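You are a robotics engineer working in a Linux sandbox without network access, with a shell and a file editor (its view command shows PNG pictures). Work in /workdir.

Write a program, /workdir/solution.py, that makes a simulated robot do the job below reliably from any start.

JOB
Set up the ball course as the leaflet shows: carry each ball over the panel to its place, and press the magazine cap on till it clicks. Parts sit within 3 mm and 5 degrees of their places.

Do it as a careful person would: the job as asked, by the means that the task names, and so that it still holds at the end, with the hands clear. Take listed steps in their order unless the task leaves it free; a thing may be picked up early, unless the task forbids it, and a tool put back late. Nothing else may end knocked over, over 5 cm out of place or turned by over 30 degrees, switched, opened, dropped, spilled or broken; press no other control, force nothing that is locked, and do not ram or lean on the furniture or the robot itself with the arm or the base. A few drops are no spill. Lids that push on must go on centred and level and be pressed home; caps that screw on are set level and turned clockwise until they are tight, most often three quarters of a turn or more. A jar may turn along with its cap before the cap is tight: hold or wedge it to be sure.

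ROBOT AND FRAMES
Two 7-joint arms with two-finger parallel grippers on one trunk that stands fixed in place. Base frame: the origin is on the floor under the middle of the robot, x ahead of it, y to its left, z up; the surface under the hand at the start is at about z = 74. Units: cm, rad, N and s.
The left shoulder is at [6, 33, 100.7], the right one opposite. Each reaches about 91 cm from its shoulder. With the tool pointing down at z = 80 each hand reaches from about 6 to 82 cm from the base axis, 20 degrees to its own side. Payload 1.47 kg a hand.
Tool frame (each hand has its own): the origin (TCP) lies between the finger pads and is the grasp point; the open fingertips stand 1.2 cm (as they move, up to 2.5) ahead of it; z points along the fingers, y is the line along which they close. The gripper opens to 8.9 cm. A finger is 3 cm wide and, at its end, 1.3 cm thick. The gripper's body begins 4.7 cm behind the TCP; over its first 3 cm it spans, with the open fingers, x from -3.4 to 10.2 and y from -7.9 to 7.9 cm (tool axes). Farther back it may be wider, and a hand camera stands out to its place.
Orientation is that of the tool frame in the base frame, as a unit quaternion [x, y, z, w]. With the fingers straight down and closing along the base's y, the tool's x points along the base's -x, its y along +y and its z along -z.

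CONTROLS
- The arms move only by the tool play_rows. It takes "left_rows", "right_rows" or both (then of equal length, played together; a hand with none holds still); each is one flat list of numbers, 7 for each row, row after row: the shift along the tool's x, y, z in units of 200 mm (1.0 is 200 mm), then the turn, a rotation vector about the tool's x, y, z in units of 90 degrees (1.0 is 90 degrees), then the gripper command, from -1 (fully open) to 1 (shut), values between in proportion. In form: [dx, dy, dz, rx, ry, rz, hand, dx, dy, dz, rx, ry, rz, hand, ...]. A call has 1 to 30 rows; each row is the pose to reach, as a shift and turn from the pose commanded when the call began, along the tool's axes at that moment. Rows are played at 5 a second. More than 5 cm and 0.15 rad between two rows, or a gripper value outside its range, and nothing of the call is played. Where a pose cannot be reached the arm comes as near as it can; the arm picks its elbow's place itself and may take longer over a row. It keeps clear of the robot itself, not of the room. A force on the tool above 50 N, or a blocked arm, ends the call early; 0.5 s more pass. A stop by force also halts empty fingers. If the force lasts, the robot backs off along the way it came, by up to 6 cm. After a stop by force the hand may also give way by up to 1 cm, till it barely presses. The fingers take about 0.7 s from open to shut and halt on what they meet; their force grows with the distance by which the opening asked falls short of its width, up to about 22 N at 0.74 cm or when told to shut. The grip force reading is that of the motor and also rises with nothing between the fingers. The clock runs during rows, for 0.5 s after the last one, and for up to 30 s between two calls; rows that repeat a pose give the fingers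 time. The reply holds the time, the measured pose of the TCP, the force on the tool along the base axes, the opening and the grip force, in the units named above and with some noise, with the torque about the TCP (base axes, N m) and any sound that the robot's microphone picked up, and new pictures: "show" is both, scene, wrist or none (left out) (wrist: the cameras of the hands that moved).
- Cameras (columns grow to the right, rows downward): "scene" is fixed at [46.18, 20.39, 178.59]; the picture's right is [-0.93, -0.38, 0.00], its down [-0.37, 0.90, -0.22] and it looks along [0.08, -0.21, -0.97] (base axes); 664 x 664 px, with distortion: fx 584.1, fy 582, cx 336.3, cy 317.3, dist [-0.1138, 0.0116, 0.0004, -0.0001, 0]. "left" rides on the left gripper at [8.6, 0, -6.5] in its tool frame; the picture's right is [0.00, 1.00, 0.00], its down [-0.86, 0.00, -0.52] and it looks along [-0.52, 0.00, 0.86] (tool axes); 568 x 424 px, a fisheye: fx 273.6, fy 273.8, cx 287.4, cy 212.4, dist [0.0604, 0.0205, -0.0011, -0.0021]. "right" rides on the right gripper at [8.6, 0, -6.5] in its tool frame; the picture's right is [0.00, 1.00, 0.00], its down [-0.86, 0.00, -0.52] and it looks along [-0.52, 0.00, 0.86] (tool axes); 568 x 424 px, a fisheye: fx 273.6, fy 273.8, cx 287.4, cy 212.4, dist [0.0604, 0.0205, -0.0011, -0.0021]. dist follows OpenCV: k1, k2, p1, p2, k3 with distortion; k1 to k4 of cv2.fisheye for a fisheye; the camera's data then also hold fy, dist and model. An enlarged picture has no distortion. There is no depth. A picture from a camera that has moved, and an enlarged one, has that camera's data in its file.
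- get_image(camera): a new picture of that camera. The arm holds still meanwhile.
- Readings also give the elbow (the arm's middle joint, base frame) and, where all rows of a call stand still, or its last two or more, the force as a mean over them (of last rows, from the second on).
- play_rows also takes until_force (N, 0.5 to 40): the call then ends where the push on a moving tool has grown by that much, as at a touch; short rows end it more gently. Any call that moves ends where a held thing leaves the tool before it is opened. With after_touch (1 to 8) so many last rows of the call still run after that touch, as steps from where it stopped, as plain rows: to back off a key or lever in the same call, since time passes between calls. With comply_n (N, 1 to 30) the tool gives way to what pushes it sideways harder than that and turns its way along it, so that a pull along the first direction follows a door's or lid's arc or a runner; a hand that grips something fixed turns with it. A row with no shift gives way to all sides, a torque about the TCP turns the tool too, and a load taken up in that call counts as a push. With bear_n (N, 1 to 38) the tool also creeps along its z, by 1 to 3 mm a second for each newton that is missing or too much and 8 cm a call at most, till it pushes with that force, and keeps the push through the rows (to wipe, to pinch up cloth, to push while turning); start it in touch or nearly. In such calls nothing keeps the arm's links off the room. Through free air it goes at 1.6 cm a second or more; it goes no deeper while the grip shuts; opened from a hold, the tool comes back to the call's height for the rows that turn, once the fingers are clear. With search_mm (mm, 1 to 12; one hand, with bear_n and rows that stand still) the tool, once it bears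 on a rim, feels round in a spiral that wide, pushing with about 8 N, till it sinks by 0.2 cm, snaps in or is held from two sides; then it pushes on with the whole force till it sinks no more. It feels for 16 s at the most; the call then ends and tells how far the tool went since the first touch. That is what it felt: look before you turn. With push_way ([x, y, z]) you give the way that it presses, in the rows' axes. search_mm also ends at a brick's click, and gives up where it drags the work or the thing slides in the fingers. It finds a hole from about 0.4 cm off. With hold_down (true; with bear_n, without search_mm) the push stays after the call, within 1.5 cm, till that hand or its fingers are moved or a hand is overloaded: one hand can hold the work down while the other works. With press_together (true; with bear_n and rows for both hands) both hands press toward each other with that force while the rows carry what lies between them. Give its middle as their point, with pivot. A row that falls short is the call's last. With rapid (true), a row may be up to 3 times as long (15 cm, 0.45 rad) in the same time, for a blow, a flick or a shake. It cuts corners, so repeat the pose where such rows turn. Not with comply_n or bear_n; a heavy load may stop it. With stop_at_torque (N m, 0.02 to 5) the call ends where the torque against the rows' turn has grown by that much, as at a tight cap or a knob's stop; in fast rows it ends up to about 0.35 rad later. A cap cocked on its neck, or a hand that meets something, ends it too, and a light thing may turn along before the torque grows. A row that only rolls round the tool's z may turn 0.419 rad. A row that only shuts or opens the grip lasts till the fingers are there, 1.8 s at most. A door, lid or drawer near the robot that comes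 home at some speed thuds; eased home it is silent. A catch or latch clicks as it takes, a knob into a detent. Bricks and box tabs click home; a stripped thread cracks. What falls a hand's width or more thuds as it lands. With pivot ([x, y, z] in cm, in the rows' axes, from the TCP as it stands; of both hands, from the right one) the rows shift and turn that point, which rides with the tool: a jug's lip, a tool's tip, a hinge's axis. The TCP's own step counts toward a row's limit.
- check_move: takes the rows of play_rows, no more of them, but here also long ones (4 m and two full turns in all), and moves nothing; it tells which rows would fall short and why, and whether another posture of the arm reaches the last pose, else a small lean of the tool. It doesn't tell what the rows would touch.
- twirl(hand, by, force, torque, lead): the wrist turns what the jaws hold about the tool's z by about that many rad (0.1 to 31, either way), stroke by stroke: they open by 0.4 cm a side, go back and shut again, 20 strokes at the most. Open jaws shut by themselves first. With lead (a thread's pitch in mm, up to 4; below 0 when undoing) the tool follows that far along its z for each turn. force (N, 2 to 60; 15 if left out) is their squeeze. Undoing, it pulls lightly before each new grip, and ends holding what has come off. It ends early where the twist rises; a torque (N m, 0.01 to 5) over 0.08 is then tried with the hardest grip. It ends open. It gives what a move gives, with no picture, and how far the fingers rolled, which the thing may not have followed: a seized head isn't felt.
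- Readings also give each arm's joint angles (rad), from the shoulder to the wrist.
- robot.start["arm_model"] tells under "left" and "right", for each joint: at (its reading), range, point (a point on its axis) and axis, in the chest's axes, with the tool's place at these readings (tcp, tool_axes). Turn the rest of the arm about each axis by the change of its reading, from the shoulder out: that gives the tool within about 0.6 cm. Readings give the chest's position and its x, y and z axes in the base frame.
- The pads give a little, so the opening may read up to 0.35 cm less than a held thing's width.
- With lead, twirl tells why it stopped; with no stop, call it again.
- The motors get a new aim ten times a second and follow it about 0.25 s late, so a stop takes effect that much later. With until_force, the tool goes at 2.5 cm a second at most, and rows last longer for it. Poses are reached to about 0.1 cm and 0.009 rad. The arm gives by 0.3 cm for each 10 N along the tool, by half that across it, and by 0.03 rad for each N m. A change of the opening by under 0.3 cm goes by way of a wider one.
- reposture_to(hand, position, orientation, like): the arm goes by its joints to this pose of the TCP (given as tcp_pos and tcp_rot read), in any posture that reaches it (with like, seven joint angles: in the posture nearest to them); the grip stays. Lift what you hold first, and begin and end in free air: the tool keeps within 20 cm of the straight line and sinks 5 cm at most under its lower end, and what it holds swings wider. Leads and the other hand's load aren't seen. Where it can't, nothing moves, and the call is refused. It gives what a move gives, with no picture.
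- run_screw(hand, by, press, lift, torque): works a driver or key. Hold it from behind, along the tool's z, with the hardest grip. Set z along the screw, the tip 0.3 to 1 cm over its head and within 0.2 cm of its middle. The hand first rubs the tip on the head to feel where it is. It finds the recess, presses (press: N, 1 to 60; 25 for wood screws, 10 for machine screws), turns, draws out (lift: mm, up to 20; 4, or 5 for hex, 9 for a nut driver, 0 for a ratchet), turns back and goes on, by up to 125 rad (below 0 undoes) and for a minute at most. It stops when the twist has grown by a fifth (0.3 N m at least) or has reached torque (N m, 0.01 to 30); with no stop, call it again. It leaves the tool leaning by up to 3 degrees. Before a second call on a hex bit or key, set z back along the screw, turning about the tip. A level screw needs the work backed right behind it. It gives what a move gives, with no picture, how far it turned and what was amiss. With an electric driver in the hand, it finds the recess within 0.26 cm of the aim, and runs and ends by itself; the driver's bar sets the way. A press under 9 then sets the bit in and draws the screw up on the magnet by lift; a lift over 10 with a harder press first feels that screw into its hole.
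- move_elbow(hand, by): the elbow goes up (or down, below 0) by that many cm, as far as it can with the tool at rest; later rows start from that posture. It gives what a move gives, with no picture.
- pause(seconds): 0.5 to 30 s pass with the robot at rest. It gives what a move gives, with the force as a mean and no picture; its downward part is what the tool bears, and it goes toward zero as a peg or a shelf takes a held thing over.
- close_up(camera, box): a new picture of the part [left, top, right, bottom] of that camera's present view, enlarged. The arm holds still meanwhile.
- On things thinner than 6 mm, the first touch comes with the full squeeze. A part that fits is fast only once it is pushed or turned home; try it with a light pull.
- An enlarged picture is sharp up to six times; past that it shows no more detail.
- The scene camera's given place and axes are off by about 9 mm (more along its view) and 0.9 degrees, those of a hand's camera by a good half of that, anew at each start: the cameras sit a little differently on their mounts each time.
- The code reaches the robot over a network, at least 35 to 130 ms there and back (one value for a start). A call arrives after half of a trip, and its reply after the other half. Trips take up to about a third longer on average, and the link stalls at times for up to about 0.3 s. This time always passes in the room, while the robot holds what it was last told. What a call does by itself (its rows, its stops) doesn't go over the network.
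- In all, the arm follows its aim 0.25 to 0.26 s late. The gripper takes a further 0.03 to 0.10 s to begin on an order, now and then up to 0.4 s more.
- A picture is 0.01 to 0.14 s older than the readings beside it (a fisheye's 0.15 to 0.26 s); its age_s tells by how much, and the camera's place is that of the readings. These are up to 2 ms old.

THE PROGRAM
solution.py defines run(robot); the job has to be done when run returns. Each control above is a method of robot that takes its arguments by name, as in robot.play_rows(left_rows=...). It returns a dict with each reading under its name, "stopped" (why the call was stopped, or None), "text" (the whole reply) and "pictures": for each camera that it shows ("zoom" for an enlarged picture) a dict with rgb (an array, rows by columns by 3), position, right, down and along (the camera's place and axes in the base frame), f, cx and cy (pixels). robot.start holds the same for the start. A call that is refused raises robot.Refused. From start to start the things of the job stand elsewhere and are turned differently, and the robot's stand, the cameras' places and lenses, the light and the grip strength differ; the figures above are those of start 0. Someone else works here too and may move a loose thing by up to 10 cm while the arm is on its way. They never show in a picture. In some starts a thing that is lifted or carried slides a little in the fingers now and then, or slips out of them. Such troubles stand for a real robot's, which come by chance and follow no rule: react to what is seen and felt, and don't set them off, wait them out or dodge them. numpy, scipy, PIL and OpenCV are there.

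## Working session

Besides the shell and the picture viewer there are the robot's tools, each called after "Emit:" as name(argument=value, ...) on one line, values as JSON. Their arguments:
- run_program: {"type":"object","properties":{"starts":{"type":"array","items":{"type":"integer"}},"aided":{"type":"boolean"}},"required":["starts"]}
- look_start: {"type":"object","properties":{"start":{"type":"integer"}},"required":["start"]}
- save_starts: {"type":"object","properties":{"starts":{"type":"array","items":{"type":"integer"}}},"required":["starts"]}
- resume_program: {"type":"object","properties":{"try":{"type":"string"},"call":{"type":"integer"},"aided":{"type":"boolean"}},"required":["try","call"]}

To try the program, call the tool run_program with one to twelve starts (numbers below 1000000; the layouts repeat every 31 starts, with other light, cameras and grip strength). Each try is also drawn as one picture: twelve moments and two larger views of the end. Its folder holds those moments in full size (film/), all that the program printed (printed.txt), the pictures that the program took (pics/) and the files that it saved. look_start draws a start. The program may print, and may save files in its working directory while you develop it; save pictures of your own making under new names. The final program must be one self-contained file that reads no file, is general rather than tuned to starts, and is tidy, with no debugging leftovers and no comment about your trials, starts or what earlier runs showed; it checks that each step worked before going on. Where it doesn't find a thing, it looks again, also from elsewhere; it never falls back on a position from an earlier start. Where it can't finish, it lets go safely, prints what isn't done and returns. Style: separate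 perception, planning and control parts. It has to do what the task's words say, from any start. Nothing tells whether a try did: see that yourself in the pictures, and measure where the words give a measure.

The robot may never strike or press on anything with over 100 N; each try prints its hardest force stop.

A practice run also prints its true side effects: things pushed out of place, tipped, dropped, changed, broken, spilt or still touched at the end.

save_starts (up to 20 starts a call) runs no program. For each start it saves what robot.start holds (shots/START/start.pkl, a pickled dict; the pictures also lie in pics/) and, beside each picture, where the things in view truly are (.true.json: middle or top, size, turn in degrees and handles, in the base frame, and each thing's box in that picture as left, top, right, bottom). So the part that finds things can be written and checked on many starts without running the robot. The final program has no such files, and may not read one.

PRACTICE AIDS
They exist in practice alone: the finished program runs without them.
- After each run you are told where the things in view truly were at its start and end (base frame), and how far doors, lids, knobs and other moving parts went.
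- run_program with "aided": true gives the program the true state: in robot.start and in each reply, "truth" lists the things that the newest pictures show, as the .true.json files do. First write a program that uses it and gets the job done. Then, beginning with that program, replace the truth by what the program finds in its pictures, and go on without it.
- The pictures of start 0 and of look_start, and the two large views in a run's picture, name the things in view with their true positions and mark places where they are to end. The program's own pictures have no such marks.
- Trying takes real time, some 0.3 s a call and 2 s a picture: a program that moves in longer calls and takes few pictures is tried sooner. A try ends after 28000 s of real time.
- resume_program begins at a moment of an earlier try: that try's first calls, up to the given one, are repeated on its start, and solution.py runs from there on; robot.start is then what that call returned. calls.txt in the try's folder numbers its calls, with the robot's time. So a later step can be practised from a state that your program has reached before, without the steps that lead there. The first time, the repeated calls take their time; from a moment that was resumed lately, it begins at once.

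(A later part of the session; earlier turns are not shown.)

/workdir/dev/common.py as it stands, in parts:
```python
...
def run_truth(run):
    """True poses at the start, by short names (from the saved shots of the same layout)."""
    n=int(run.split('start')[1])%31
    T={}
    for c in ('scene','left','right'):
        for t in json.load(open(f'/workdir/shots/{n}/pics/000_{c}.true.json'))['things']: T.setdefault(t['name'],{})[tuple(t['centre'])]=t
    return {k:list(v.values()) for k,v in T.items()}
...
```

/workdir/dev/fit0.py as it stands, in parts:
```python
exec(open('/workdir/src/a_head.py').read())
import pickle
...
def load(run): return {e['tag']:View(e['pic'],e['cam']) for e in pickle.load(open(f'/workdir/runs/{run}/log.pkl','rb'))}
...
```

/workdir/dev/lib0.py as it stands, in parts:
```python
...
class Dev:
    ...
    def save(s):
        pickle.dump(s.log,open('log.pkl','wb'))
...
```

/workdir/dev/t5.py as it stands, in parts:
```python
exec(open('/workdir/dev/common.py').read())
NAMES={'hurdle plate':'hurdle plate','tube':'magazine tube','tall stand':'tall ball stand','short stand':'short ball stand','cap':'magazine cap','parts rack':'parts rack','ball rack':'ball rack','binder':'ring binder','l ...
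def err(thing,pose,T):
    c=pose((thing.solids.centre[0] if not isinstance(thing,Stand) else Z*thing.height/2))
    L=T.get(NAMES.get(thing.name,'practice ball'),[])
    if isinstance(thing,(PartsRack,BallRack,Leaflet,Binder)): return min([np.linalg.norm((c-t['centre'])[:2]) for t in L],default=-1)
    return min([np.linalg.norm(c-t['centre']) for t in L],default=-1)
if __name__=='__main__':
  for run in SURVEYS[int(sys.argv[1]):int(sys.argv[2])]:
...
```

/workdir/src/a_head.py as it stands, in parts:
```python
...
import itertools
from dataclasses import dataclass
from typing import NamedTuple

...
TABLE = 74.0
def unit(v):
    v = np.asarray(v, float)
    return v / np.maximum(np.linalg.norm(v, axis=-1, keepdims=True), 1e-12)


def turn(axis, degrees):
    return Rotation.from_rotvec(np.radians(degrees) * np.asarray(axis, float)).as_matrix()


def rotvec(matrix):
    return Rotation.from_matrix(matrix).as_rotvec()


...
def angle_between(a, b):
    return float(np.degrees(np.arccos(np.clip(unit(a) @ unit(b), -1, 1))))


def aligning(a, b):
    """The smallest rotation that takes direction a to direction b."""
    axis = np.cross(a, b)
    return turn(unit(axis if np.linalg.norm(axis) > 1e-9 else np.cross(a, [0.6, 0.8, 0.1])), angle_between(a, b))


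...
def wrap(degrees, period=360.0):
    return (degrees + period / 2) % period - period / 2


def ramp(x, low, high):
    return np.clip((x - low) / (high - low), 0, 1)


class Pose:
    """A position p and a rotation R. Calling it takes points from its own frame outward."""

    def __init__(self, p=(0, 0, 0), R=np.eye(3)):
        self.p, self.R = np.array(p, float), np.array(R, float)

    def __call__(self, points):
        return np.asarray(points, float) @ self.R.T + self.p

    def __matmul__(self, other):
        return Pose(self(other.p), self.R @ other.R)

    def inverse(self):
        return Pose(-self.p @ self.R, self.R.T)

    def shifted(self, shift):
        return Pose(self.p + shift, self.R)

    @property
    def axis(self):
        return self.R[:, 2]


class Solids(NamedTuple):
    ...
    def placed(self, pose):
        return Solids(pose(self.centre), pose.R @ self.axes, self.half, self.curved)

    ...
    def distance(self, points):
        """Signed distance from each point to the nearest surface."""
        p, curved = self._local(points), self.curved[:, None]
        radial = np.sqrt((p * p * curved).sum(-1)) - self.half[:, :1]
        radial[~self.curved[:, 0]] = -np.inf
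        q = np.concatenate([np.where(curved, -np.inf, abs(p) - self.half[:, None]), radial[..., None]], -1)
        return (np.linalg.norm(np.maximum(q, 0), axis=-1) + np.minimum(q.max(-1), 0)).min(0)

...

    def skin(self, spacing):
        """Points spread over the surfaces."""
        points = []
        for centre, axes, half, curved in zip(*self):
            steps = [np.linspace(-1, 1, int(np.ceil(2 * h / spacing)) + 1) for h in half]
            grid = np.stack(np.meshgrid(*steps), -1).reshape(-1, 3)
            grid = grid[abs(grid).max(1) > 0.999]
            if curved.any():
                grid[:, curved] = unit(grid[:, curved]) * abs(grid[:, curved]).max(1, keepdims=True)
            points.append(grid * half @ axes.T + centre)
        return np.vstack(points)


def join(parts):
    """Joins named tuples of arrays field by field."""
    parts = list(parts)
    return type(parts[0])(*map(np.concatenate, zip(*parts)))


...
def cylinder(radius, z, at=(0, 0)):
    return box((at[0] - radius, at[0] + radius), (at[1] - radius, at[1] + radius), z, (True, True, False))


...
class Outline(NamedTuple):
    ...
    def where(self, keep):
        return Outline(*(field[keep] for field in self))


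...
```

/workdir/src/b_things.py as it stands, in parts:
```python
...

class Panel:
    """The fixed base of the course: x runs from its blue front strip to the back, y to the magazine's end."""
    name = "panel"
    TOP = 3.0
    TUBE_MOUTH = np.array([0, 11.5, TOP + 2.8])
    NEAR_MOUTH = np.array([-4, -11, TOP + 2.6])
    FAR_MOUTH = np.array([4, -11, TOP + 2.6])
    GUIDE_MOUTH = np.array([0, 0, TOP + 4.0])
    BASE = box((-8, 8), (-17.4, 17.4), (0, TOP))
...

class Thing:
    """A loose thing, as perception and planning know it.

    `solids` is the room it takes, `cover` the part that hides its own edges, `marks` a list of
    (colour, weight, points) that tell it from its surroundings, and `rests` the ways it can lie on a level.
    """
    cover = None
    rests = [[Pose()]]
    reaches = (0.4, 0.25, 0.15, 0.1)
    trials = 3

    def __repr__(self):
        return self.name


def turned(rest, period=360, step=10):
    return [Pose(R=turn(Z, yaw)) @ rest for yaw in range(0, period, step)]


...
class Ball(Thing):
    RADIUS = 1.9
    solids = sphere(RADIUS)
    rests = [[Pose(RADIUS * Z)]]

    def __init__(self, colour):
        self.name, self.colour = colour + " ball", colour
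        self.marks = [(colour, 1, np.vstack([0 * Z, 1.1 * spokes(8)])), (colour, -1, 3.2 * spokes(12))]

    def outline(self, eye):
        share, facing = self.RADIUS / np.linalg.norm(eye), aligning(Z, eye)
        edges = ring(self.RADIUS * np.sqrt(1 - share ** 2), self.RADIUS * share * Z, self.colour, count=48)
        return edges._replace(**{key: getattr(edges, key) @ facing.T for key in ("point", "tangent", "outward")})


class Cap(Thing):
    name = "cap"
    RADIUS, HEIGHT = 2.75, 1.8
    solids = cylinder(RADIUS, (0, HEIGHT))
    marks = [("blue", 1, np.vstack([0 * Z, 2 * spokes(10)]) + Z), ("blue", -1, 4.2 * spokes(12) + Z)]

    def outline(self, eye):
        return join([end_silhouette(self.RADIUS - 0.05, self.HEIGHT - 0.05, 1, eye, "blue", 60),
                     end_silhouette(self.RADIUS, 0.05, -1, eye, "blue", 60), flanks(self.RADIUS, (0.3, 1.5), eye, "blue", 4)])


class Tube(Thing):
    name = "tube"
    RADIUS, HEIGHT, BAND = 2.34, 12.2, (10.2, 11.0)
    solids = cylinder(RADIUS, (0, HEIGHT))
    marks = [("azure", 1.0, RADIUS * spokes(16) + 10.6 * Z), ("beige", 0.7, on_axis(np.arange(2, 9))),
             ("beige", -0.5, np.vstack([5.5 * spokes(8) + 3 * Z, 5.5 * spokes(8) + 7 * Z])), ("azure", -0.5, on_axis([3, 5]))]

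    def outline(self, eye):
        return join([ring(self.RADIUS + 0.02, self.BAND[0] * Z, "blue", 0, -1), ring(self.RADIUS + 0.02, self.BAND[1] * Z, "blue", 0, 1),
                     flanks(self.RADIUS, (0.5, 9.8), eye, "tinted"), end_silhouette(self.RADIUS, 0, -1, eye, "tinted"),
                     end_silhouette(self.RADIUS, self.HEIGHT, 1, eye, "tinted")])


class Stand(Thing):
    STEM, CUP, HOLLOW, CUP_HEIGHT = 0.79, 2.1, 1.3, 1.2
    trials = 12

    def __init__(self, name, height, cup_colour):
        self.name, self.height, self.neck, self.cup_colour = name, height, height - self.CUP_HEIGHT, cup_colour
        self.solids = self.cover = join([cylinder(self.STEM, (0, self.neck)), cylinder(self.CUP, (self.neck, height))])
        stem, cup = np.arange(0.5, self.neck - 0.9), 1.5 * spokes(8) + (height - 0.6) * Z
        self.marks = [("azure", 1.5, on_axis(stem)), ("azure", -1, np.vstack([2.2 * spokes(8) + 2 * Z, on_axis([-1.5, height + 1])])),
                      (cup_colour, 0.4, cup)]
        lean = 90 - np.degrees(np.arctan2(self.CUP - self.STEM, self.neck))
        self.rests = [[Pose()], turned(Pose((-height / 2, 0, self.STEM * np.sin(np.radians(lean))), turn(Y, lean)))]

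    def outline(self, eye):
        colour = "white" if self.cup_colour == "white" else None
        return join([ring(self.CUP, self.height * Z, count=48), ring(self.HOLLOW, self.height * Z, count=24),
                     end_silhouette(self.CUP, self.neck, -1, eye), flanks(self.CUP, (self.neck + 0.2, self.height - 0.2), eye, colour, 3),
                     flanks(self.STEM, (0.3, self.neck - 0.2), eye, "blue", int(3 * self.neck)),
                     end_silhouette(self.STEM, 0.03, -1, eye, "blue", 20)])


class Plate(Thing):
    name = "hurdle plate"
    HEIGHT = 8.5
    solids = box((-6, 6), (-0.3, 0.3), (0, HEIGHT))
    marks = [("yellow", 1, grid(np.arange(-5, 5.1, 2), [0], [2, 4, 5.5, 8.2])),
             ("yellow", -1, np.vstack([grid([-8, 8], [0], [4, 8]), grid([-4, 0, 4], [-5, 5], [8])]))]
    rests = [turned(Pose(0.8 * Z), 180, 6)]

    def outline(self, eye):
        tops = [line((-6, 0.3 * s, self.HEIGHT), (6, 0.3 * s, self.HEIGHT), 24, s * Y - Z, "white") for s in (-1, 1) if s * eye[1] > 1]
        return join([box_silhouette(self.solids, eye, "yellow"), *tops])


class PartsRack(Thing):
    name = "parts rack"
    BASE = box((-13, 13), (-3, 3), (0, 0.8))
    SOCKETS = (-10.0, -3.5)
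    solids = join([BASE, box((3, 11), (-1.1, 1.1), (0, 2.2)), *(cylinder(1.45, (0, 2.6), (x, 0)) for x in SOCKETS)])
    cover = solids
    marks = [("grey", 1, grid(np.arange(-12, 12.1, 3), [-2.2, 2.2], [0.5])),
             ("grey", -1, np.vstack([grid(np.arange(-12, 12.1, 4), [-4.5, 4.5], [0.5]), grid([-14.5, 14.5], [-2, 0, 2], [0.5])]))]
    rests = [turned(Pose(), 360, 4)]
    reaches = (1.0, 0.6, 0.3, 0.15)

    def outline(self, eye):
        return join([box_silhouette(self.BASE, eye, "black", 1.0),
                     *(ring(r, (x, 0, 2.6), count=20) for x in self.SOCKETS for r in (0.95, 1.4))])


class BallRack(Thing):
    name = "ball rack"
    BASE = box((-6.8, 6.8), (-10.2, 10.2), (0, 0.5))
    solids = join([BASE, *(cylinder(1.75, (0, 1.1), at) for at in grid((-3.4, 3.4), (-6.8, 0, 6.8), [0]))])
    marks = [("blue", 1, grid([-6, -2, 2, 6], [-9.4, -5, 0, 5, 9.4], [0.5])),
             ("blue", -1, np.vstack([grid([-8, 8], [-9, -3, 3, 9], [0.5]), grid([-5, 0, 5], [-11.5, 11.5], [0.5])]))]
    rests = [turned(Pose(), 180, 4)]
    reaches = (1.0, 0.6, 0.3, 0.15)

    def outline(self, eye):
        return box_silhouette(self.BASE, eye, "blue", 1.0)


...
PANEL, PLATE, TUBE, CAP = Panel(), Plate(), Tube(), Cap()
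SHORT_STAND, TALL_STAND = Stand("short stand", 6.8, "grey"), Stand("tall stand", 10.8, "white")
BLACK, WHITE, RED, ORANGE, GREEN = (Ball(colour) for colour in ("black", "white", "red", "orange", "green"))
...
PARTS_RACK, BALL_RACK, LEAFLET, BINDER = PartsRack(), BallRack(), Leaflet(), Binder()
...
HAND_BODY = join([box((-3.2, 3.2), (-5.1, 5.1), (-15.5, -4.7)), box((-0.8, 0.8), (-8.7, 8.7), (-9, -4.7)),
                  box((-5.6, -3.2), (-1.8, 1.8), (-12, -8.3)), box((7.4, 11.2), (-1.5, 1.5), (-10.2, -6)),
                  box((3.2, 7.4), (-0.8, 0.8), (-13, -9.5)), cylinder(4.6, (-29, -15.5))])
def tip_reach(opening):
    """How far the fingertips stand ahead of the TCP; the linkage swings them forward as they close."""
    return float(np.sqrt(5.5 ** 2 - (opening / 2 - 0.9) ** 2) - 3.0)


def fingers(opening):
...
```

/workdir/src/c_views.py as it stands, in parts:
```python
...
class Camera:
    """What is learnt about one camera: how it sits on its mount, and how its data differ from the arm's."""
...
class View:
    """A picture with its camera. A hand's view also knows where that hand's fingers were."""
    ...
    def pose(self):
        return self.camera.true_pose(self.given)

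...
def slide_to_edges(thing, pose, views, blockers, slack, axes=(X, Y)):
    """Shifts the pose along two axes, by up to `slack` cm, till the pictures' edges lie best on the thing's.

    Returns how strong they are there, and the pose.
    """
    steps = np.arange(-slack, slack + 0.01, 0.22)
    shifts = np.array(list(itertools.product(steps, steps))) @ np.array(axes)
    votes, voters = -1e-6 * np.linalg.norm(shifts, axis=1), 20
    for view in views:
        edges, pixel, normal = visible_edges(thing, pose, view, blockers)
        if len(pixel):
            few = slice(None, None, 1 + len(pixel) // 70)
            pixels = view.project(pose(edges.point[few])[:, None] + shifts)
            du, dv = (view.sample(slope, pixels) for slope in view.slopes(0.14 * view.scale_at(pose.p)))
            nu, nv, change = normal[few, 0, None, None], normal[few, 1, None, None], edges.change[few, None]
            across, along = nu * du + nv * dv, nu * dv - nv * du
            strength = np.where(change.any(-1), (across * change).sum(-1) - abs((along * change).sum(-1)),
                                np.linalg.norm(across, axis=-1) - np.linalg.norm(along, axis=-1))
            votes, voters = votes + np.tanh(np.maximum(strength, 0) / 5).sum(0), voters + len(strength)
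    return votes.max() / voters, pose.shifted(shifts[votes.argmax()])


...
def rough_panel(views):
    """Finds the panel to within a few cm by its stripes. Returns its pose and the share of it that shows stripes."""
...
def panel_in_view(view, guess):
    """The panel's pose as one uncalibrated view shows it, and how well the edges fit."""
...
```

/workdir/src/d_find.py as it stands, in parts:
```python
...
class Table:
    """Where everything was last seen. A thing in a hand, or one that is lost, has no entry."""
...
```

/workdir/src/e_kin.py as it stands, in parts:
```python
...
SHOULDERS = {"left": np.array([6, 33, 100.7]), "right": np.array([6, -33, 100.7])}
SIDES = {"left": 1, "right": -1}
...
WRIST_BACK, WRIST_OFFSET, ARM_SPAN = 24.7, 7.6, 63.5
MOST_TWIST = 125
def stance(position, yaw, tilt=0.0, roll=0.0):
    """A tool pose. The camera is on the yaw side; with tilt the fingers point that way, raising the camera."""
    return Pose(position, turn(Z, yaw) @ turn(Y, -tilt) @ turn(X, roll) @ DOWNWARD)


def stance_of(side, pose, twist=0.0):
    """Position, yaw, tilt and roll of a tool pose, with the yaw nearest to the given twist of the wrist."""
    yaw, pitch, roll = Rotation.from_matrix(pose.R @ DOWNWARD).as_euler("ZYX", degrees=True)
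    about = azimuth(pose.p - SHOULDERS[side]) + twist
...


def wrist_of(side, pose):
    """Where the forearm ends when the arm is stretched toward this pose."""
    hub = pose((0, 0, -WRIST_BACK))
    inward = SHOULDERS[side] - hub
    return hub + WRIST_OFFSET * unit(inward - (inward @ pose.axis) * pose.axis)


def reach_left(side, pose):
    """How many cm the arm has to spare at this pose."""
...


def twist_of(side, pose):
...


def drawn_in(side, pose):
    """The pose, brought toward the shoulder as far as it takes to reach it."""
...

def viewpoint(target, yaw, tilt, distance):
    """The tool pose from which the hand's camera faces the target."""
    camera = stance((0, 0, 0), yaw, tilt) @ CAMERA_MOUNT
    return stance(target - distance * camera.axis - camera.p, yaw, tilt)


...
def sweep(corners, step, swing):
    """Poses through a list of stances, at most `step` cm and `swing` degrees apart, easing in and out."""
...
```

```bash
cd /workdir && cat > src/f_plan.py <<'EOF'


class Seat(NamedTuple):
    """Where a thing is to go: its pose there, and how far above that it comes clear of its seat."""
    thing: Thing
    pose: Pose
    depth: float


class Stop(NamedTuple):
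    """A tool pose at which to take or leave a thing, and how wide the fingers open there."""
    cost: float
    tool: Pose
    opening: float


class Transfer(NamedTuple):
    cost: float
    side: str
    pick: Stop
    place: Stop


def spins(step):
    return [Pose(R=turn(Z, yaw)) for yaw in range(0, 360, step)]


def hold(point, width, bite, tilt, aside=0.0):
    """The tool pose that has the point `bite` cm behind the fingertips and `aside` cm off the pads' middle."""
    return stance(point, 0, tilt) @ Pose((-aside, 0, bite - tip_reach(width)))


def holds_of(thing):
    """The ways to hold a thing, as tool poses in its frame, and the turns that leave the thing as it is."""
    tilts = (0, 10, 20, 30, 40, 50, 60, 70, 80, 90, -15, -30, -45)
    if isinstance(thing, Ball):
        return ([hold(0 * Z, thing.width, 0.9, 0)],
                [spin @ Pose(R=turn(Y, -tilt)) for spin in spins(15) for tilt in (0, 8, 16, 24, 32, 40, -15)])
    if thing is PLATE:
        return [hold((thing.HEIGHT - 1.2) * Z, thing.width, 1.8, tilt) for tilt in (0, 10, 20, -10, -20)], spins(180)
    if thing is CAP:
        return [hold((0.35 + 0.85 * np.sin(np.radians(tilt))) * Z, thing.width, 0, tilt, -0.7 * min(tilt / 15, 1))
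                for tilt in (0, 8, 16, 24, 32)], spins(15)
    if thing is TUBE:
        return [hold((thing.HEIGHT - 1.8) * Z, thing.width, 1.6, tilt) for tilt in tilts], spins(15)
    return [hold((thing.height - 0.6) * Z, thing.width, 1.3, tilt) for tilt in tilts], spins(15)


class Room:
    """What the hand has to keep clear of."""
    CRUISE = TABLE + 15.0
    FAR = 3.0

    def __init__(self, table, without=None):
        self.clouds = [pose(thing.skin) for thing, pose in table.poses.items() if thing is not without]

    def gaps(self, side, tool, body):
        """How far the body (in the tool's frame) and the forearm are from the table and from each thing near them."""
        wrist = wrist_of(side, tool)
        forearm = cylinder(5.5, (-4, 25)).placed(Pose(wrist, aligning(Z, SHOULDERS[side] - wrist)))
        gaps = []
        for solids in (body.placed(tool), forearm):
            low, high = solids.bounds()
            gaps.append(2 * (low[2] - TABLE))
            for cloud in self.clouds:
                near = cloud[((cloud > low - self.FAR) & (cloud < high + self.FAR)).all(1)]
                if len(near):
                    gaps.append(solids.distance(near).min())
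        return np.array(gaps)

    def above(self, tool, body, extra=0.0):
        """The tool pose, raised till the body clears whatever may stand loose on the table."""
        return tool.shifted(max(0.0, self.CRUISE + extra - body.placed(tool).bounds()[0][2]) * Z)

    def flight(self, side, tools, body):
        """A clear route from the first tool pose to above the last one, by way of those between."""
        best = (-np.inf, None)
        for extra in np.arange(0, 19, 1.5):
            route = [drawn_in(side, self.above(tool, body, extra)) for tool in tools]
            samples = sweep([stance_of(side, tool) for tool in route], 3.0, 15.0)
            gap = min(self.gaps(side, tool, body).min() for tool in samples)
            if gap > best[0] + 0.1:
                best = gap, route
            if gap > 2.0:
                break
        return best[1]


def hand_body(opening, thing=None, grip=None):
    """The hand in its own frame, with the thing that it holds at the pose `grip`."""
    return join([HAND_BODY, fingers(opening)] + ([thing.solids.placed(grip)] if thing else []))


def posture_cost(side, tool, rise):
    """How awkward the pose is for the arm, which must be able to rise from it; infinite where it cannot be taken."""
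    spare = min(reach_left(side, tool), reach_left(side, tool.shifted(rise * Z)))
    twist, tilt = abs(twist_of(side, tool)), angle_between(tool.axis, -Z)
    if spare < 0.5 or twist > MOST_TWIST or tilt > 92:
        return np.inf
    return (1 - ramp(spare, 0.5, 4)) ** 2 + 1.5 * (twist / MOST_TWIST) ** 3 + tilt / 40


def best_stop(room, side, tools, rise, openings, bound):
    """The best of some tool poses, if it costs less than the bound."""
    best = None
    for cost, tool in sorted(((posture_cost(side, tool, rise), tool) for tool in tools), key=lambda option: option[0]):
        for extra, opening in openings:
            if cost + extra < bound:
                gaps = room.gaps(side, tool, hand_body(opening))
                total = cost + extra + 3 * ((1 - ramp(gaps, 0, 2)) ** 2).sum()
                if gaps.min() > 0.15 and total < bound:
                    best, bound = Stop(total, tool, opening), total
    return best


def plan_transfer(table, seat, sides=tuple(SIDES), refused=()):
    """Chooses the arm and the tool poses that take a thing to its seat, or returns None.

    `refused` lists tool poses that have turned out not to work.
    """
    thing, start = seat.thing, table.poses[seat.thing]
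    room, (holds, turns), best = Room(table, thing), holds_of(thing), None
    if isinstance(thing, Ball):
        start = Pose(start.p)

    def stop(side, pose, way, openings, bound):
        tools = [pose @ spin @ way for spin in turns]
        tools = [tool for tool in tools if not any(side == s and tool.near(other, 1.0, 20) for s, other in refused)]
        rise = max(Room.CRUISE - thing.solids.placed(pose).bounds()[0][2], 4.0)
        return best_stop(room, side, tools, rise, openings, bound)

    for way, side in itertools.product(holds, sides):
        bound = best.cost if best else 30.0
        pick = stop(side, start, way, [(0, thing.width + 2.4), (0.8, thing.width + 1.2)], bound)
        place = pick and stop(side, seat.pose, way, [(0, thing.width + 1.5)], bound - pick.cost)
        if place:
            best = Transfer(pick.cost + place.cost, side, pick, place)
    return best
EOF
python3 - <<'EOF'
s=open('/workdir/src/a_head.py').read()
s=s.replace('''    @property
    def axis(self):''','''    def near(self, other, cm, degrees):
        return np.linalg.norm(self.p - other.p) < cm and np.linalg.norm(rotvec(self.R.T @ other.R)) < np.radians(degrees)

    @property
    def axis(self):''')
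s=s.replace('''    def skin(self, spacing):''','''    def bounds(self):
        """The lowest and the highest corner of a box round them all."""
        spans = self.axes * self.half[:, None]
        extent = (abs(spans) * ~self.curved[:, None]).sum(-1) + np.linalg.norm(spans * self.curved[:, None], axis=-1)
        return (self.centre - extent).min(0), (self.centre + extent).max(0)

    def skin(self, spacing):''')
s=s.replace("from dataclasses import dataclass\n","from functools import cached_property\n")
open('/workdir/src/a_head.py','w').write(s)
s=open('/workdir/src/b_things.py').read()
a=s.index('class Thing:');b=s.index('def turned(')
thing=s[a:b];s=s[:a]+s[b:]
thing=thing.replace('''    def __repr__(self):''','''    @cached_property
    def skin(self):
        return self.solids.skin(0.7 if self.solids.half.max() < 20 and self is not BINDER else 1.5)

    def __repr__(self):''')
s=s.replace('class Panel:',thing+'class Panel(Thing):')
s=s.replace("    RADIUS = 1.9\n","    RADIUS, width = 1.9, 3.8\n").replace("    RADIUS, HEIGHT = 2.75, 1.8\n","    RADIUS, HEIGHT, width = 2.75, 1.8, 5.5\n")
s=s.replace("RADIUS, HEIGHT, BAND = 2.34, 12.2, (10.2, 11.0)","RADIUS, HEIGHT, BAND, width = 2.34, 12.2, (10.2, 11.0), 4.68")
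s=s.replace("STEM, CUP, HOLLOW, CUP_HEIGHT = 0.79, 2.1, 1.3, 1.2","STEM, CUP, HOLLOW, CUP_HEIGHT, width = 0.79, 2.1, 1.3, 1.2, 4.2")
s=s.replace("    HEIGHT = 8.5\n","    HEIGHT, width = 8.5, 0.6\n")
s=s.replace("        self.solids = self.cover = join([cylinder(self.STEM, (0, self.neck)), cylinder(self.CUP, (self.neck, height))])\n","        self.solids = self.cover = join([cylinder(self.STEM, (0, self.neck)), cylinder(self.CUP, (self.neck, height))])\n")
open('/workdir/src/b_things.py','w').write(s)
EOF
cat > dev/layouts.py <<'EOF'
exec(open('/workdir/dev/common.py').read())
def true_table(n):
    """Table from the saved truth (ball colours in truth order; panel from rough fit snapped to its grid)."""
    st=pickle.load(open(f'/workdir/shots/{n}/start.pkl','rb'))
    T=run_truth(f'x_start{n}')
    f=f'/workdir/shots/{n}/panel.npy'
    if not os.path.exists(f):
        V=[View(p,Camera(k)) for k,p in st['pictures'].items()]
        g=rough_panel(V)[0];c=max((panel_in_view(v,g) for v in V),key=lambda t:t[1])[0].p
        np.save(f,[round((c[0]-.5)/5)*5+.5,round(c[1]/5)*5,74])
    tab=Table(Pose(np.load(f)))
    def put(thing,t,h):
        R=turn(Z,t['yaw'])
        if t['tilt']: R=turn(Z,{0:-5,15:None,27:None}.get(n) or 0)@turn(Y,t['tilt'])
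        tab.poses[thing]=Pose(np.array(t['centre'])-R[:,2]*h,R)
    for thing,name,h in((PLATE,'hurdle plate',4.25),(TUBE,'magazine tube',6.1),(TALL_STAND,'tall ball stand',5.4),(SHORT_STAND,'short ball stand',3.4),(CAP,'magazine cap',.9),(PARTS_RACK,'parts rack',1.3),(BALL_RACK,'ball rack',.5)):
        if name in T: put(thing,T[name][0],h)
    for thing,t in zip((BLACK,WHITE,RED,GREEN,ORANGE),T.get('practice ball',[])): put(thing,t,0)
    tab.poses[BINDER]=tab.panel@Pose((22.3,-57.3,0))
    return tab
def seats(P):
    t=P@Pose(Panel.TUBE_MOUTH-2.5*Z);a=P@Pose(Panel.NEAR_MOUTH-2.3*Z);b=P@Pose(Panel.FAR_MOUTH-2.3*Z)
    return [Seat(PLATE,P@Pose(3*Z),4),Seat(TUBE,t,2.5)]+[Seat(x,t.shifted(Z*13.4),1) for x in(BLACK,WHITE,RED)]+[Seat(CAP,t.shifted(Z*10.7),1.5),Seat(SHORT_STAND,a,2.3),Seat(TALL_STAND,b,2.3),Seat(ORANGE,a.shifted(Z*8.19),.5),Seat(GREEN,b.shifted(Z*12.19),.5)]
if __name__=='__main__':
  for n in range(int(sys.argv[1]),int(sys.argv[2])):
    tab=true_table(n);out=[];t0=time.time()
    for s in seats(tab.panel):
        if s.thing not in tab.poses: out.append('-');continue
        p=plan_transfer(tab,s)
        if not p: out.append(s.thing.name[:4]+' NONE')
        else: out.append('%s %s%.0f %d,%d'%(s.thing.name[:2],p.side[0],p.cost,angle_between(p.pick.tool.axis,-Z),angle_between(p.place.tool.axis,-Z)))
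        tab.poses[s.thing]=s.pose
        if s.thing in(BLACK,WHITE,RED): del tab.poses[s.thing]
    print(n,tab.panel.p[:2],'%.0fs'%(time.time()-t0),'|'.join(out))
EOF
(python3 dev/layouts.py 0 16 > /tmp/a.txt &  python3 dev/layouts.py 16 31 > /tmp/b.txt; wait); cat /tmp/a.txt /tmp/b.txt
```

```text
0 [65.5  0. ] 5s hu r1 9,9|tu l0 0,0|bl l1 0,0|wh r4 31,24|re r3 0,24|ca l2 23,24|sh l3 2,80|ta l2 29,29|or r1 0,0|gr r1 0,7
1 [55.5 -5. ] 5s hu r0 0,0|tu l1 19,19|bl l1 0,0|wh r1 0,0|re r1 0,0|ca l1 7,7|sh r1 19,19|ta l1 19,19|or r1 0,0|gr r2 0,0
2 [60.5  5. ] 5s hu l0 0,0|tu l1 9,9|bl r3 24,15|wh l3 0,0|re l2 15,0|ca l1 0,0|sh r0 0,0|ta l1 19,19|or r1 0,0|gr r2 0,0
3 [55.5  5. ] 3s hu r0 0,0|tu l0 0,0|bl l2 15,0|wh l1 0,0|re r3 7,15|ca l1 0,0|sh r0 0,0|ta l1 9,9|or r1 0,0|gr r1 0,0
4 [65.5  0. ] 5s hu r1 9,9|tu l2 29,29|bl l3 0,0|wh l2 0,0|re r3 0,24|ca l1 0,0|sh l1 9,9|ta r1 9,9|oran NONE|gr r1 0,7
5 [55.5 -5. ] 5s hu r0 0,0|tu l0 0,0|bl l1 0,0|wh r1 0,0|re r3 7,0|ca l1 7,7|sh r0 0,0|ta r0 0,0|or r1 0,0|gr r1 0,0
6 [50.5  0. ] 7s hu r0 0,0|tu l0 0,0|bl r3 0,0|wh l1 0,0|re r1 0,0|ca l1 0,0|sh l0 0,0|ta l1 9,9|or r1 0,0|gr r1 0,0
7 [55.5 -5. ] 6s hu r0 0,0|tu r1 9,9|bl l1 0,0|wh r2 0,0|re r1 0,0|ca l1 0,0|sh r0 0,0|ta l1 19,19|or r3 24,0|gr r1 0,0
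8 [55.5 -5. ] 4s hu r3 0,0|tu l0 0,0|bl r1 0,0|wh r2 0,0|re r1 0,0|ca l1 7,7|sh r1 9,9|ta r0 0,0|or r1 0,0|gr r1 0,0
9 [55.5  0. ] 3s hu r0 0,0|tu l0 0,0|bl r2 0,7|wh r2 7,7|re l1 0,0|ca l1 0,0|sh l0 0,0|ta r1 9,9|or r1 0,0|gr r1 0,0
10 [60.5  5. ] 6s hu l1 0,0|tu l1 9,9|bl r3 0,15|wh l1 0,0|re l1 0,0|ca l1 0,0|sh r0 0,0|ta r0 0,0|or r1 0,0|gr r5 14,0
11 [65.5 10. ] 3s hu l0 0,0|tu l1 9,9|bl l2 7,0|wh r3 0,39|re l1 0,0|ca l1 0,0|sh l0 0,0|ta l1 19,19|or r1 0,0|gr r2 15,15
12 [60.5  0. ] 10s hu r0 0,0|tu l0 0,0|bl r3 0,15|wh l2 7,0|re l1 0,0|ca l2 24,24|sh l1 9,9|ta l3 19,19|or r1 0,0|gr r3 0,0
13 [ 65.5 -10. ] 2s hu r0 0,0|tu l2 29,29|bl r2 15,7|wh r2 0,7|re r2 0,7|ca l1 15,15|sh r1 19,19|ta r0 0,0|or r1 0,0|gr r1 0,0
14 [60.5  5. ] 6s hu l0 0,0|tu l1 9,9|bl l3 0,0|whit NONE|re r2 0,15|ca l1 0,0|sh l0 0,0|ta r1 0,0|or l1 0,0|gr r1 0,0
15 [65.5  5. ] 8s hu l1 0,0|tu l2 29,29|bl l2 15,0|wh l3 0,0|re r4 24,31|ca l1 0,0|sh l4 2,80|ta l1 19,19|or r1 0,0|gr r1 0,7
16 [55.5  0. ] 7s hu r0 0,0|tu l0 0,0|bl l2 0,0|wh r3 0,7|re r2 15,7|ca r3 15,15|sh l1 9,9|ta l1 9,9|or r1 0,0|gr r1 0,0
17 [45.5 15. ] 9s hu r0 0,0|tu l0 0,0|bl l4 0,0|wh l2 0,0|re l2 0,0|ca l1 0,0|sh l0 0,0|ta l0 0,0|or l1 0,0|gr r1 0,0
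18 [ 60.5 -10. ] 4s hu r0 0,0|tu r1 19,19|bl r2 0,0|wh r2 0,0|re r2 7,0|ca l1 0,0|sh r0 0,0|ta r2 19,19|or r1 0,0|gr r1 0,0
19 [55.5  5. ] 6s hu r0 0,0|tu l0 0,0|bl l2 0,0|wh l1 0,0|re r2 0,15|ca l1 0,0|sh r0 0,0|ta l1 9,9|or l3 0,0|gr r1 0,0
20 [55.5  0. ] 9s hu r0 0,0|tu l0 0,0|bl r2 0,7|wh l1 0,0|re r2 0,7|ca l1 8,7|sh l0 0,0|ta r0 0,0|or r2 24,0|gr r2 0,0
21 [60.5 10. ] 8s hu l0 0,0|tu l2 29,29|bl r3 0,24|wh l3 31,0|re l3 0,0|ca l5 0,0|sh l1 9,9|ta l1 9,9|or r1 0,0|gr r1 7,7
22 [50.5  5. ] 15s hu r0 0,0|tu l0 0,0|bl r4 0,7|wh l3 0,0|re l1 0,0|ca l4 0,0|sh l0 0,0|ta l0 0,0|or r1 0,0|gr r1 0,0
23 [65.5 10. ] 7s hu l0 0,0|tu l0 0,0|bl r3 0,39|wh l2 0,0|re l3 31,0|ca l1 0,0|sh l0 0,0|ta l1 19,19|or l3 0,0|gr r1 0,15
24 [55.5  0. ] 11s hu r0 0,0|tu l0 0,0|bl r3 0,7|wh r2 0,7|re l1 0,0|ca l2 15,15|shor NONE|ta r0 0,0|or r1 0,0|gr r1 0,0
25 [65.5  0. ] 4s hu r1 9,9|tu l0 0,0|bl l3 15,0|wh r3 15,24|re l1 0,0|cap NONE|sh r0 0,0|ta l2 39,39|or r1 0,0|gr r1 0,7
26 [50.5 -5. ] 10s hu r0 0,0|tu l0 0,0|bl r3 0,0|wh l1 0,0|re r3 0,0|ca l1 0,0|sh l0 0,0|ta r0 0,0|or r1 0,0|gr r1 0,0
27 [55.5  5. ] 4s hu r0 0,0|tu l0 0,0|bl r2 7,15|wh r2 7,15|re l2 0,0|ca l1 0,0|sh l3 6,70|ta l1 9,9|or r1 0,0|gr r1 0,0
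28 [50.5 -5. ] 19s hu r0 0,0|tu l0 0,0|bl l4 14,0|wh r5 0,0|re r1 0,0|cap NONE|sh l0 0,0|ta r0 0,0|or r1 0,0|gr r2 31,0
29 [50.5  0. ] 10s hu l0 0,0|tu l0 0,0|bl r2 0,0|wh r5 31,0|re r1 0,0|ca l1 0,0|sh l0 0,0|ta r0 0,0|or r1 0,0|gr r1 0,0
30 [65.5  5. ] 9s hu l1 0,0|tu l1 9,9|bl l4 24,0|wh r3 15,31|re l2 0,0|ca l1 0,0|sh l1 9,9|ta l2 29,29|or r1 0,0|gr r5 31,7
```

```bash
cd /workdir && cat > dev/t7.py <<'EOF'
exec(open('/workdir/dev/layouts.py').read().split("if __name__")[0])
for n,th in((4,ORANGE),(14,WHITE),(24,SHORT_STAND),(25,CAP),(28,CAP)):
    tab=true_table(n)
    p=tab.poses[th]
    print(n,th,p.p,p.axis,'panel',tab.panel.p)
    for o,q in tab.poses.items():
        if o is not th:
            d=o.solids.placed(q).distance(p(th.skin)).min()
            if d<4: print('    ',o,'%.2f'%d,q.p,q.inverse()(p.p))
EOF
python3 dev/t7.py
```

```text
4 orange ball [ 77.2 -12.2  75.9] [0. 0. 1.] panel [65.5  0.  74. ]
     panel 1.80 [65.5  0.  74. ] [ 11.7 -12.2   1.9]
14 white ball [70.7  4.4 75.9] [0. 0. 1.] panel [60.5  5.  74. ]
     panel 0.30 [60.5  5.  74. ] [10.2 -0.6  1.9]
24 short stand [64.58  0.8  74.  ] [0.03 0.   1.  ] panel [55.5  0.  74. ]
     panel 0.04 [55.5  0.  74. ] [9.08 0.8  0.  ]
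25 cap [79.2 -2.8 74. ] [0. 0. 1.] panel [65.5  0.  74. ]
     panel 2.95 [65.5  0.  74. ] [13.7 -2.8  0. ]
28 cap [61.6 -5.2 74. ] [0. 0. 1.] panel [50.5 -5.  74. ]
     panel 0.36 [50.5 -5.  74. ] [11.1 -0.2  0. ]
```

```bash
cd /workdir && python3 - <<'EOF'
s=open('src/e_kin.py').read()
a=s.index('def wrist_of');b=s.index('def viewpoint')
s=s[:a]+'''def wrist_of(side, position, axis):
    """Where the forearm ends when the arm is stretched toward a tool at this position with this z axis."""
    hub = position - WRIST_BACK * axis
    inward = SHOULDERS[side] - hub
    return hub + WRIST_OFFSET * unit(inward - (inward * axis).sum(-1, keepdims=True) * axis)


def reach_left(side, position, axis):
    """How many cm the arm has to spare there."""
    distance = np.linalg.norm(wrist_of(side, position, axis) - SHOULDERS[side], axis=-1)
    return np.minimum(ARM_SPAN - distance, distance - 13)


def drawn_in(side, pose):
    """The pose, brought toward the shoulder as far as it takes to reach it."""
    inward = unit((SHOULDERS[side] - pose.p) * [1, 1, 0])
    for _ in range(40):
        if reach_left(side, pose.p, pose.axis) > 1:
            break
        pose = pose.shifted(inward)
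    return pose


def leaned(side, pose):
    """The pose, leaned away from the shoulder as far as it takes to reach it."""
    lean = turn(unit(np.cross(pose.p - SHOULDERS[side], Z)), 1)
    for _ in range(30):
        if reach_left(side, pose.p, pose.axis) > 0.5:
            break
        pose = Pose(pose.p, lean @ pose.R)
    return drawn_in(side, pose) if reach_left(side, pose.p, pose.axis) < 0 else pose


'''+s[b:]
open('src/e_kin.py','w').write(s)

s=open('src/f_plan.py').read()
s=s.replace('''[spin @ Pose(R=turn(Y, -tilt)) for spin in spins(15) for tilt in (0, 8, 16, 24, 32, 40, -15)])''','''[spin @ Pose(R=turn(Y, -tilt) @ turn(X, roll)) for spin in spins(10)
                 for tilt in (0, 6, 12, 18, 25, 32, 40, -10) for roll in (0, -11, 11)])''')
s=s.replace("tilts = (0, 10, 20, 30, 40, 50, 60, 70, 80, 90, -15, -30, -45)","tilts = (0, 7, 14, 21, 30, 40, 50, 60, 70, 80, 90, -10, -25, -45)")
s=s.replace('''        return [hold((0.35 + 0.85 * np.sin(np.radians(tilt))) * Z, thing.width, 0, tilt, -0.7 * min(tilt / 15, 1))
                for tilt in (0, 8, 16, 24, 32)], spins(15)''','''        return [hold((0.35 + 0.85 * np.sin(np.radians(abs(tilt)))) * Z, thing.width, 0, tilt, -0.7 * np.clip(tilt / 15, -1, 1))
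                for tilt in (0, 6, 12, 18, 24, 30, 36, -8, -16)], spins(10)''')
s=s.replace("spins(15)","spins(10)")
s=s.replace("wrist = wrist_of(side, tool)","wrist = wrist_of(side, tool.p, tool.axis)").replace("route = [drawn_in(side,","route = [leaned(side,")
a=s.index('def posture_cost');b=s.index('def plan_transfer')
s=s[:a]+'''def posture_costs(side, tools, rise):
    """How awkward each pose is for the arm, which must be able to rise from it; infinite where it cannot be taken."""
    position, axes = np.array([tool.p for tool in tools]), np.array([tool.R for tool in tools])
    spare = np.minimum(*(reach_left(side, position + lift * Z, axes[:, :, 2]) for lift in (0, rise)))
    outward, heading = position - SHOULDERS[side], np.cross(Z, axes[:, :, 1])
    twist = abs(wrap(np.degrees(np.arctan2(heading[:, 1], heading[:, 0]) - np.arctan2(outward[:, 1], outward[:, 0]))))
    tilt, roll = np.degrees(np.arccos(np.clip(-axes[:, 2, 2], -1, 1))), np.degrees(np.arcsin(abs(axes[:, 2, 1])))
    costs = (1 - ramp(spare, 0.5, 5)) ** 2 + 1.5 * (twist / MOST_TWIST) ** 3 + tilt / 40 + roll / 15
    return np.where((spare > 0.5) & (twist < MOST_TWIST) & (tilt < 92) & (roll < 20), costs, np.inf)


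def best_stop(room, side, tools, rise, openings, bound):
    """The best of some tool poses, if it costs less than the bound."""
    best, costs = None, posture_costs(side, tools, rise)
    for i in np.argsort(costs):
        for extra, opening in openings:
            if costs[i] + extra < bound:
                gaps = room.gaps(side, tools[i], hand_body(opening))
                total = costs[i] + extra + 3 * ((1 - ramp(gaps, 0, 2)) ** 2).sum()
                if gaps.min() > 0.15 and total < bound:
                    best, bound = Stop(total, tools[i], opening), total - 0.1
    return best


'''+s[b:]
s=s.replace('''    def stop(side, pose, way, openings, bound):''','''    def stop(side, pose, way, rise, openings, bound):''')
s=s.replace('''        rise = max(Room.CRUISE - thing.solids.placed(pose).bounds()[0][2], 4.0)
''','')
s=s.replace("stop(side, start, way, [","stop(side, start, way, 4.0, [").replace("stop(side, seat.pose, way, [","stop(side, seat.pose, way, seat.depth + 2, [")
s=s.replace('''def hand_body(opening, thing=None, grip=None):
    """The hand in its own frame, with the thing that it holds at the pose `grip`."""
    return join([HAND_BODY, fingers(opening)] + ([thing.solids.placed(grip)] if thing else []))''','''@lru_cache(maxsize=64)
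def hand_body(opening):
    return join([HAND_BODY, fingers(opening)])''')
open('src/f_plan.py','w').write(s)
s=open('src/a_head.py').read()
s=s.replace("import cached_property","import cached_property, lru_cache")
open('src/a_head.py','w').write(s)
EOF
for n in 4 14 24 25 28 10 29 30 21; do python3 dev/layouts.py $n $((n+1)); done
```

```text
4 [65.5  0. ] 13s hu r1 9,9|tu l1 20,21|bl l3 0,0|wh l2 0,0|re r3 0,24|ca l1 0,0|sh l1 14,14|ta r0 7,6|oran NONE|gr r1 0,5
14 [60.5  5. ] 27s hu l0 0,0|tu l0 7,6|bl l3 0,0|wh l7 10,0|re r2 0,17|ca l1 0,0|sh l0 0,0|ta r0 0,0|or r1 0,0|gr r1 0,0
24 [55.5  0. ] 21s hu r0 0,0|tu l0 0,0|bl r2 0,5|wh r2 0,5|re l2 0,0|ca l1 11,11|sh l2 1,0|ta r0 0,0|or r1 0,0|gr r1 0,0
25 [65.5  0. ] 8s hu r1 9,9|tu l0 0,0|bl l3 11,0|wh r3 17,24|re l2 0,0|cap NONE|sh r0 0,0|ta l2 29,29|or r1 0,0|gr r1 0,5
28 [50.5 -5. ] 75s hu r0 0,0|tu l0 0,0|bl r5 24,0|wh r5 0,0|re r1 0,0|ca r3 15,15|sh l0 0,0|ta r0 0,0|or r1 0,0|gr r2 31,0
10 [60.5  5. ] 33s hu l1 0,0|tu l0 0,0|bl r3 0,17|wh l2 0,0|re l2 0,0|ca l1 0,0|sh r0 0,0|ta r0 0,0|or r1 0,0|gr r5 9,0
29 [50.5  0. ] 44s hu l0 0,0|tu l0 0,0|bl r2 0,0|wh r5 31,0|re r1 0,0|ca l1 0,0|sh l0 0,0|ta r0 0,0|or r1 0,0|gr r1 0,0
30 [65.5  5. ] 33s hu l0 0,0|tu l0 0,0|bl l4 24,0|wh r3 17,31|re l2 0,0|ca l1 0,0|sh l0 7,7|ta l1 21,20|or r1 0,0|gr r5 31,11
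21 [60.5 10. ] 16s hu l0 0,0|tu l2 29,29|bl r3 0,31|wh l3 31,0|re l3 0,0|ca l3 7,7|sh l0 7,6|ta l0 7,6|or l1 0,0|gr r1 5,5
```

```bash
cd /workdir && python3 - <<'EOF'
s=open('src/f_plan.py').read()
a=s.index('    def gaps(');b=s.index('    def above(')
s=s[:a]+'''    def gaps(self, side, tool, body):
        """How far the body (a list of solids in the tool's frame) and the forearm keep from the table and each thing."""
        wrist = wrist_of(side, tool.p, tool.axis)
        forearm = cylinder(5.5, (-4, 25)).placed(Pose(wrist, aligning(Z, SHOULDERS[side] - wrist)))
        gaps = np.full(len(self.clouds) + 1, self.FAR)
        for solids in [part.placed(tool) for part in body] + [forearm]:
            low, high = solids.bounds()
            gaps[-1] = min(gaps[-1], 2 * (low[2] - TABLE))
            low, high = low - self.FAR, high + self.FAR
            for i in np.flatnonzero(((self.highs > low) & (self.lows < high)).all(1)):
                near = self.clouds[i][((self.clouds[i] > low) & (self.clouds[i] < high)).all(1)]
                gaps[i] = solids.distance(near).min(initial=gaps[i])
        return gaps

'''+s[b:]
s=s.replace("    FAR = 3.0\n","    FAR = 2.0\n")
s=s.replace('''if thing is not without]
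''','''if thing is not without]
        self.lows, self.highs = np.array([(cloud.min(0), cloud.max(0)) for cloud in self.clouds]).swapaxes(0, 1)
''')
s=s.replace("body.placed(tool).bounds()[0][2]","join(body).placed(tool).bounds()[0][2]").replace("if gap > 2.0:","if gap >= self.FAR:")
s=s.replace('''@lru_cache(maxsize=64)
def hand_body(opening):
    return join([HAND_BODY, fingers(opening)])

''','').replace("\n\n\n\n","\n\n\n")
s=s.replace('''    best, costs = None, posture_costs(side, tools, rise)
    for i in np.argsort(costs):
        for extra, opening in openings:
            if costs[i] + extra < bound:
                gaps = room.gaps(side, tools[i], hand_body(opening))
                total = costs[i] + extra + 3 * ((1 - ramp(gaps, 0, 2)) ** 2).sum()
                if gaps.min() > 0.15 and total < bound:
                    best, bound = Stop(total, tools[i], opening), total - 0.1
    return best''','''    best, costs = None, posture_costs(side, tools, rise)
    bodies = [[HAND_BODY, fingers(opening)] for _, opening in openings]
    for rank, i in enumerate(np.argsort(costs)):
        if costs[i] >= bound or best and rank > 50 * best.cost:
            break
        for (extra, opening), body in zip(openings, bodies):
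            if costs[i] + extra < bound:
                gaps = room.gaps(side, tools[i], body)
                total = costs[i] + extra + 3 * ((1 - gaps / room.FAR) ** 2).sum()
                if gaps.min() > 0.15 and total < bound:
                    best, bound = Stop(total, tools[i], opening), total - 0.1
    return best''')
open('src/f_plan.py','w').write(s)
s=open('src/a_head.py').read()
s=s.replace("import cached_property, lru_cache","import cached_property")
open('src/a_head.py','w').write(s)
EOF
for n in 14 28 ; do python3 dev/layouts.py $n $((n+1)); done
cat > dev/t7.py <<'EOF'
exec(open('/workdir/dev/layouts.py').read().split("if __name__")[0])
for n,th in((4,ORANGE),(25,CAP)):
    tab=true_table(n)
    for s in seats(tab.panel):
        if s.thing is th: break
        tab.poses[s.thing]=s.pose
        if s.thing in(BLACK,WHITE,RED): del tab.poses[s.thing]
    room=Room(tab,th);names=[t.name for t in tab.poses if t is not th]+['table'];H,S=holds_of(th);R=[]
    for side in SIDES:
      for way in H:
        tools=[Pose(tab.poses[th].p)@sp@way for sp in S];c=posture_costs(side,tools,4)
        for t,k in zip(tools,c):
            if k<9:
                g=room.gaps(side,t,[HAND_BODY,fingers(th.width+1.2)]);R.append((g.min(),names[g.argmin()],side,stance_of(side,t)[3:].round(),k))
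    R.sort(key=lambda r:-r[0]);print(n,len(R));[print('  ',r) for r in R[:4]]
EOF
python3 dev/t7.py
```

```text
14 [60.5  5. ] 7s hu l0 0,0|tu l0 7,6|bl l3 0,0|wh l7 10,0|re r2 0,17|ca l1 0,0|sh l0 0,0|ta r0 0,0|or r1 0,0|gr r1 0,0
28 [50.5 -5. ] 11s hu r0 0,0|tu l0 0,0|bl r5 17,0|wh r5 0,0|re r1 0,0|ca r3 15,15|sh l0 0,0|ta r0 0,0|or r1 0,0|gr r3 31,0
4 247
   (np.float64(-0.011929738389303557), 'panel', 'right', array([120.,   6., -11.]), np.float64(2.7263273420953653))
   (np.float64(-0.01956181467957041), 'tall stand', 'right', array([30., 12., 11.]), np.float64(2.1214844026702715))
   (np.float64(-0.07679784723095207), 'tall stand', 'right', array([30., 18., 11.]), np.float64(1.4438700325406963))
   (np.float64(-0.08285905776336677), 'tall stand', 'right', array([-0.,  6., 11.]), np.float64(1.9991286944398041))
25 34
   (np.float64(0.718859951099196), 'panel', 'right', array([70., 36.,  0.]), np.float64(1.9407941414464505))
   (np.float64(0.13980594585033757), 'hurdle plate', 'right', array([-0., 24.,  0.]), np.float64(1.5358451881088833))
   (np.float64(-0.047092986129325665), 'panel', 'right', array([60., 36.,  0.]), np.float64(1.2982059687602847))
   (np.float64(-0.07619385924977351), 'panel', 'right', array([60., 30.,  0.]), np.float64(1.60509740250495))
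```

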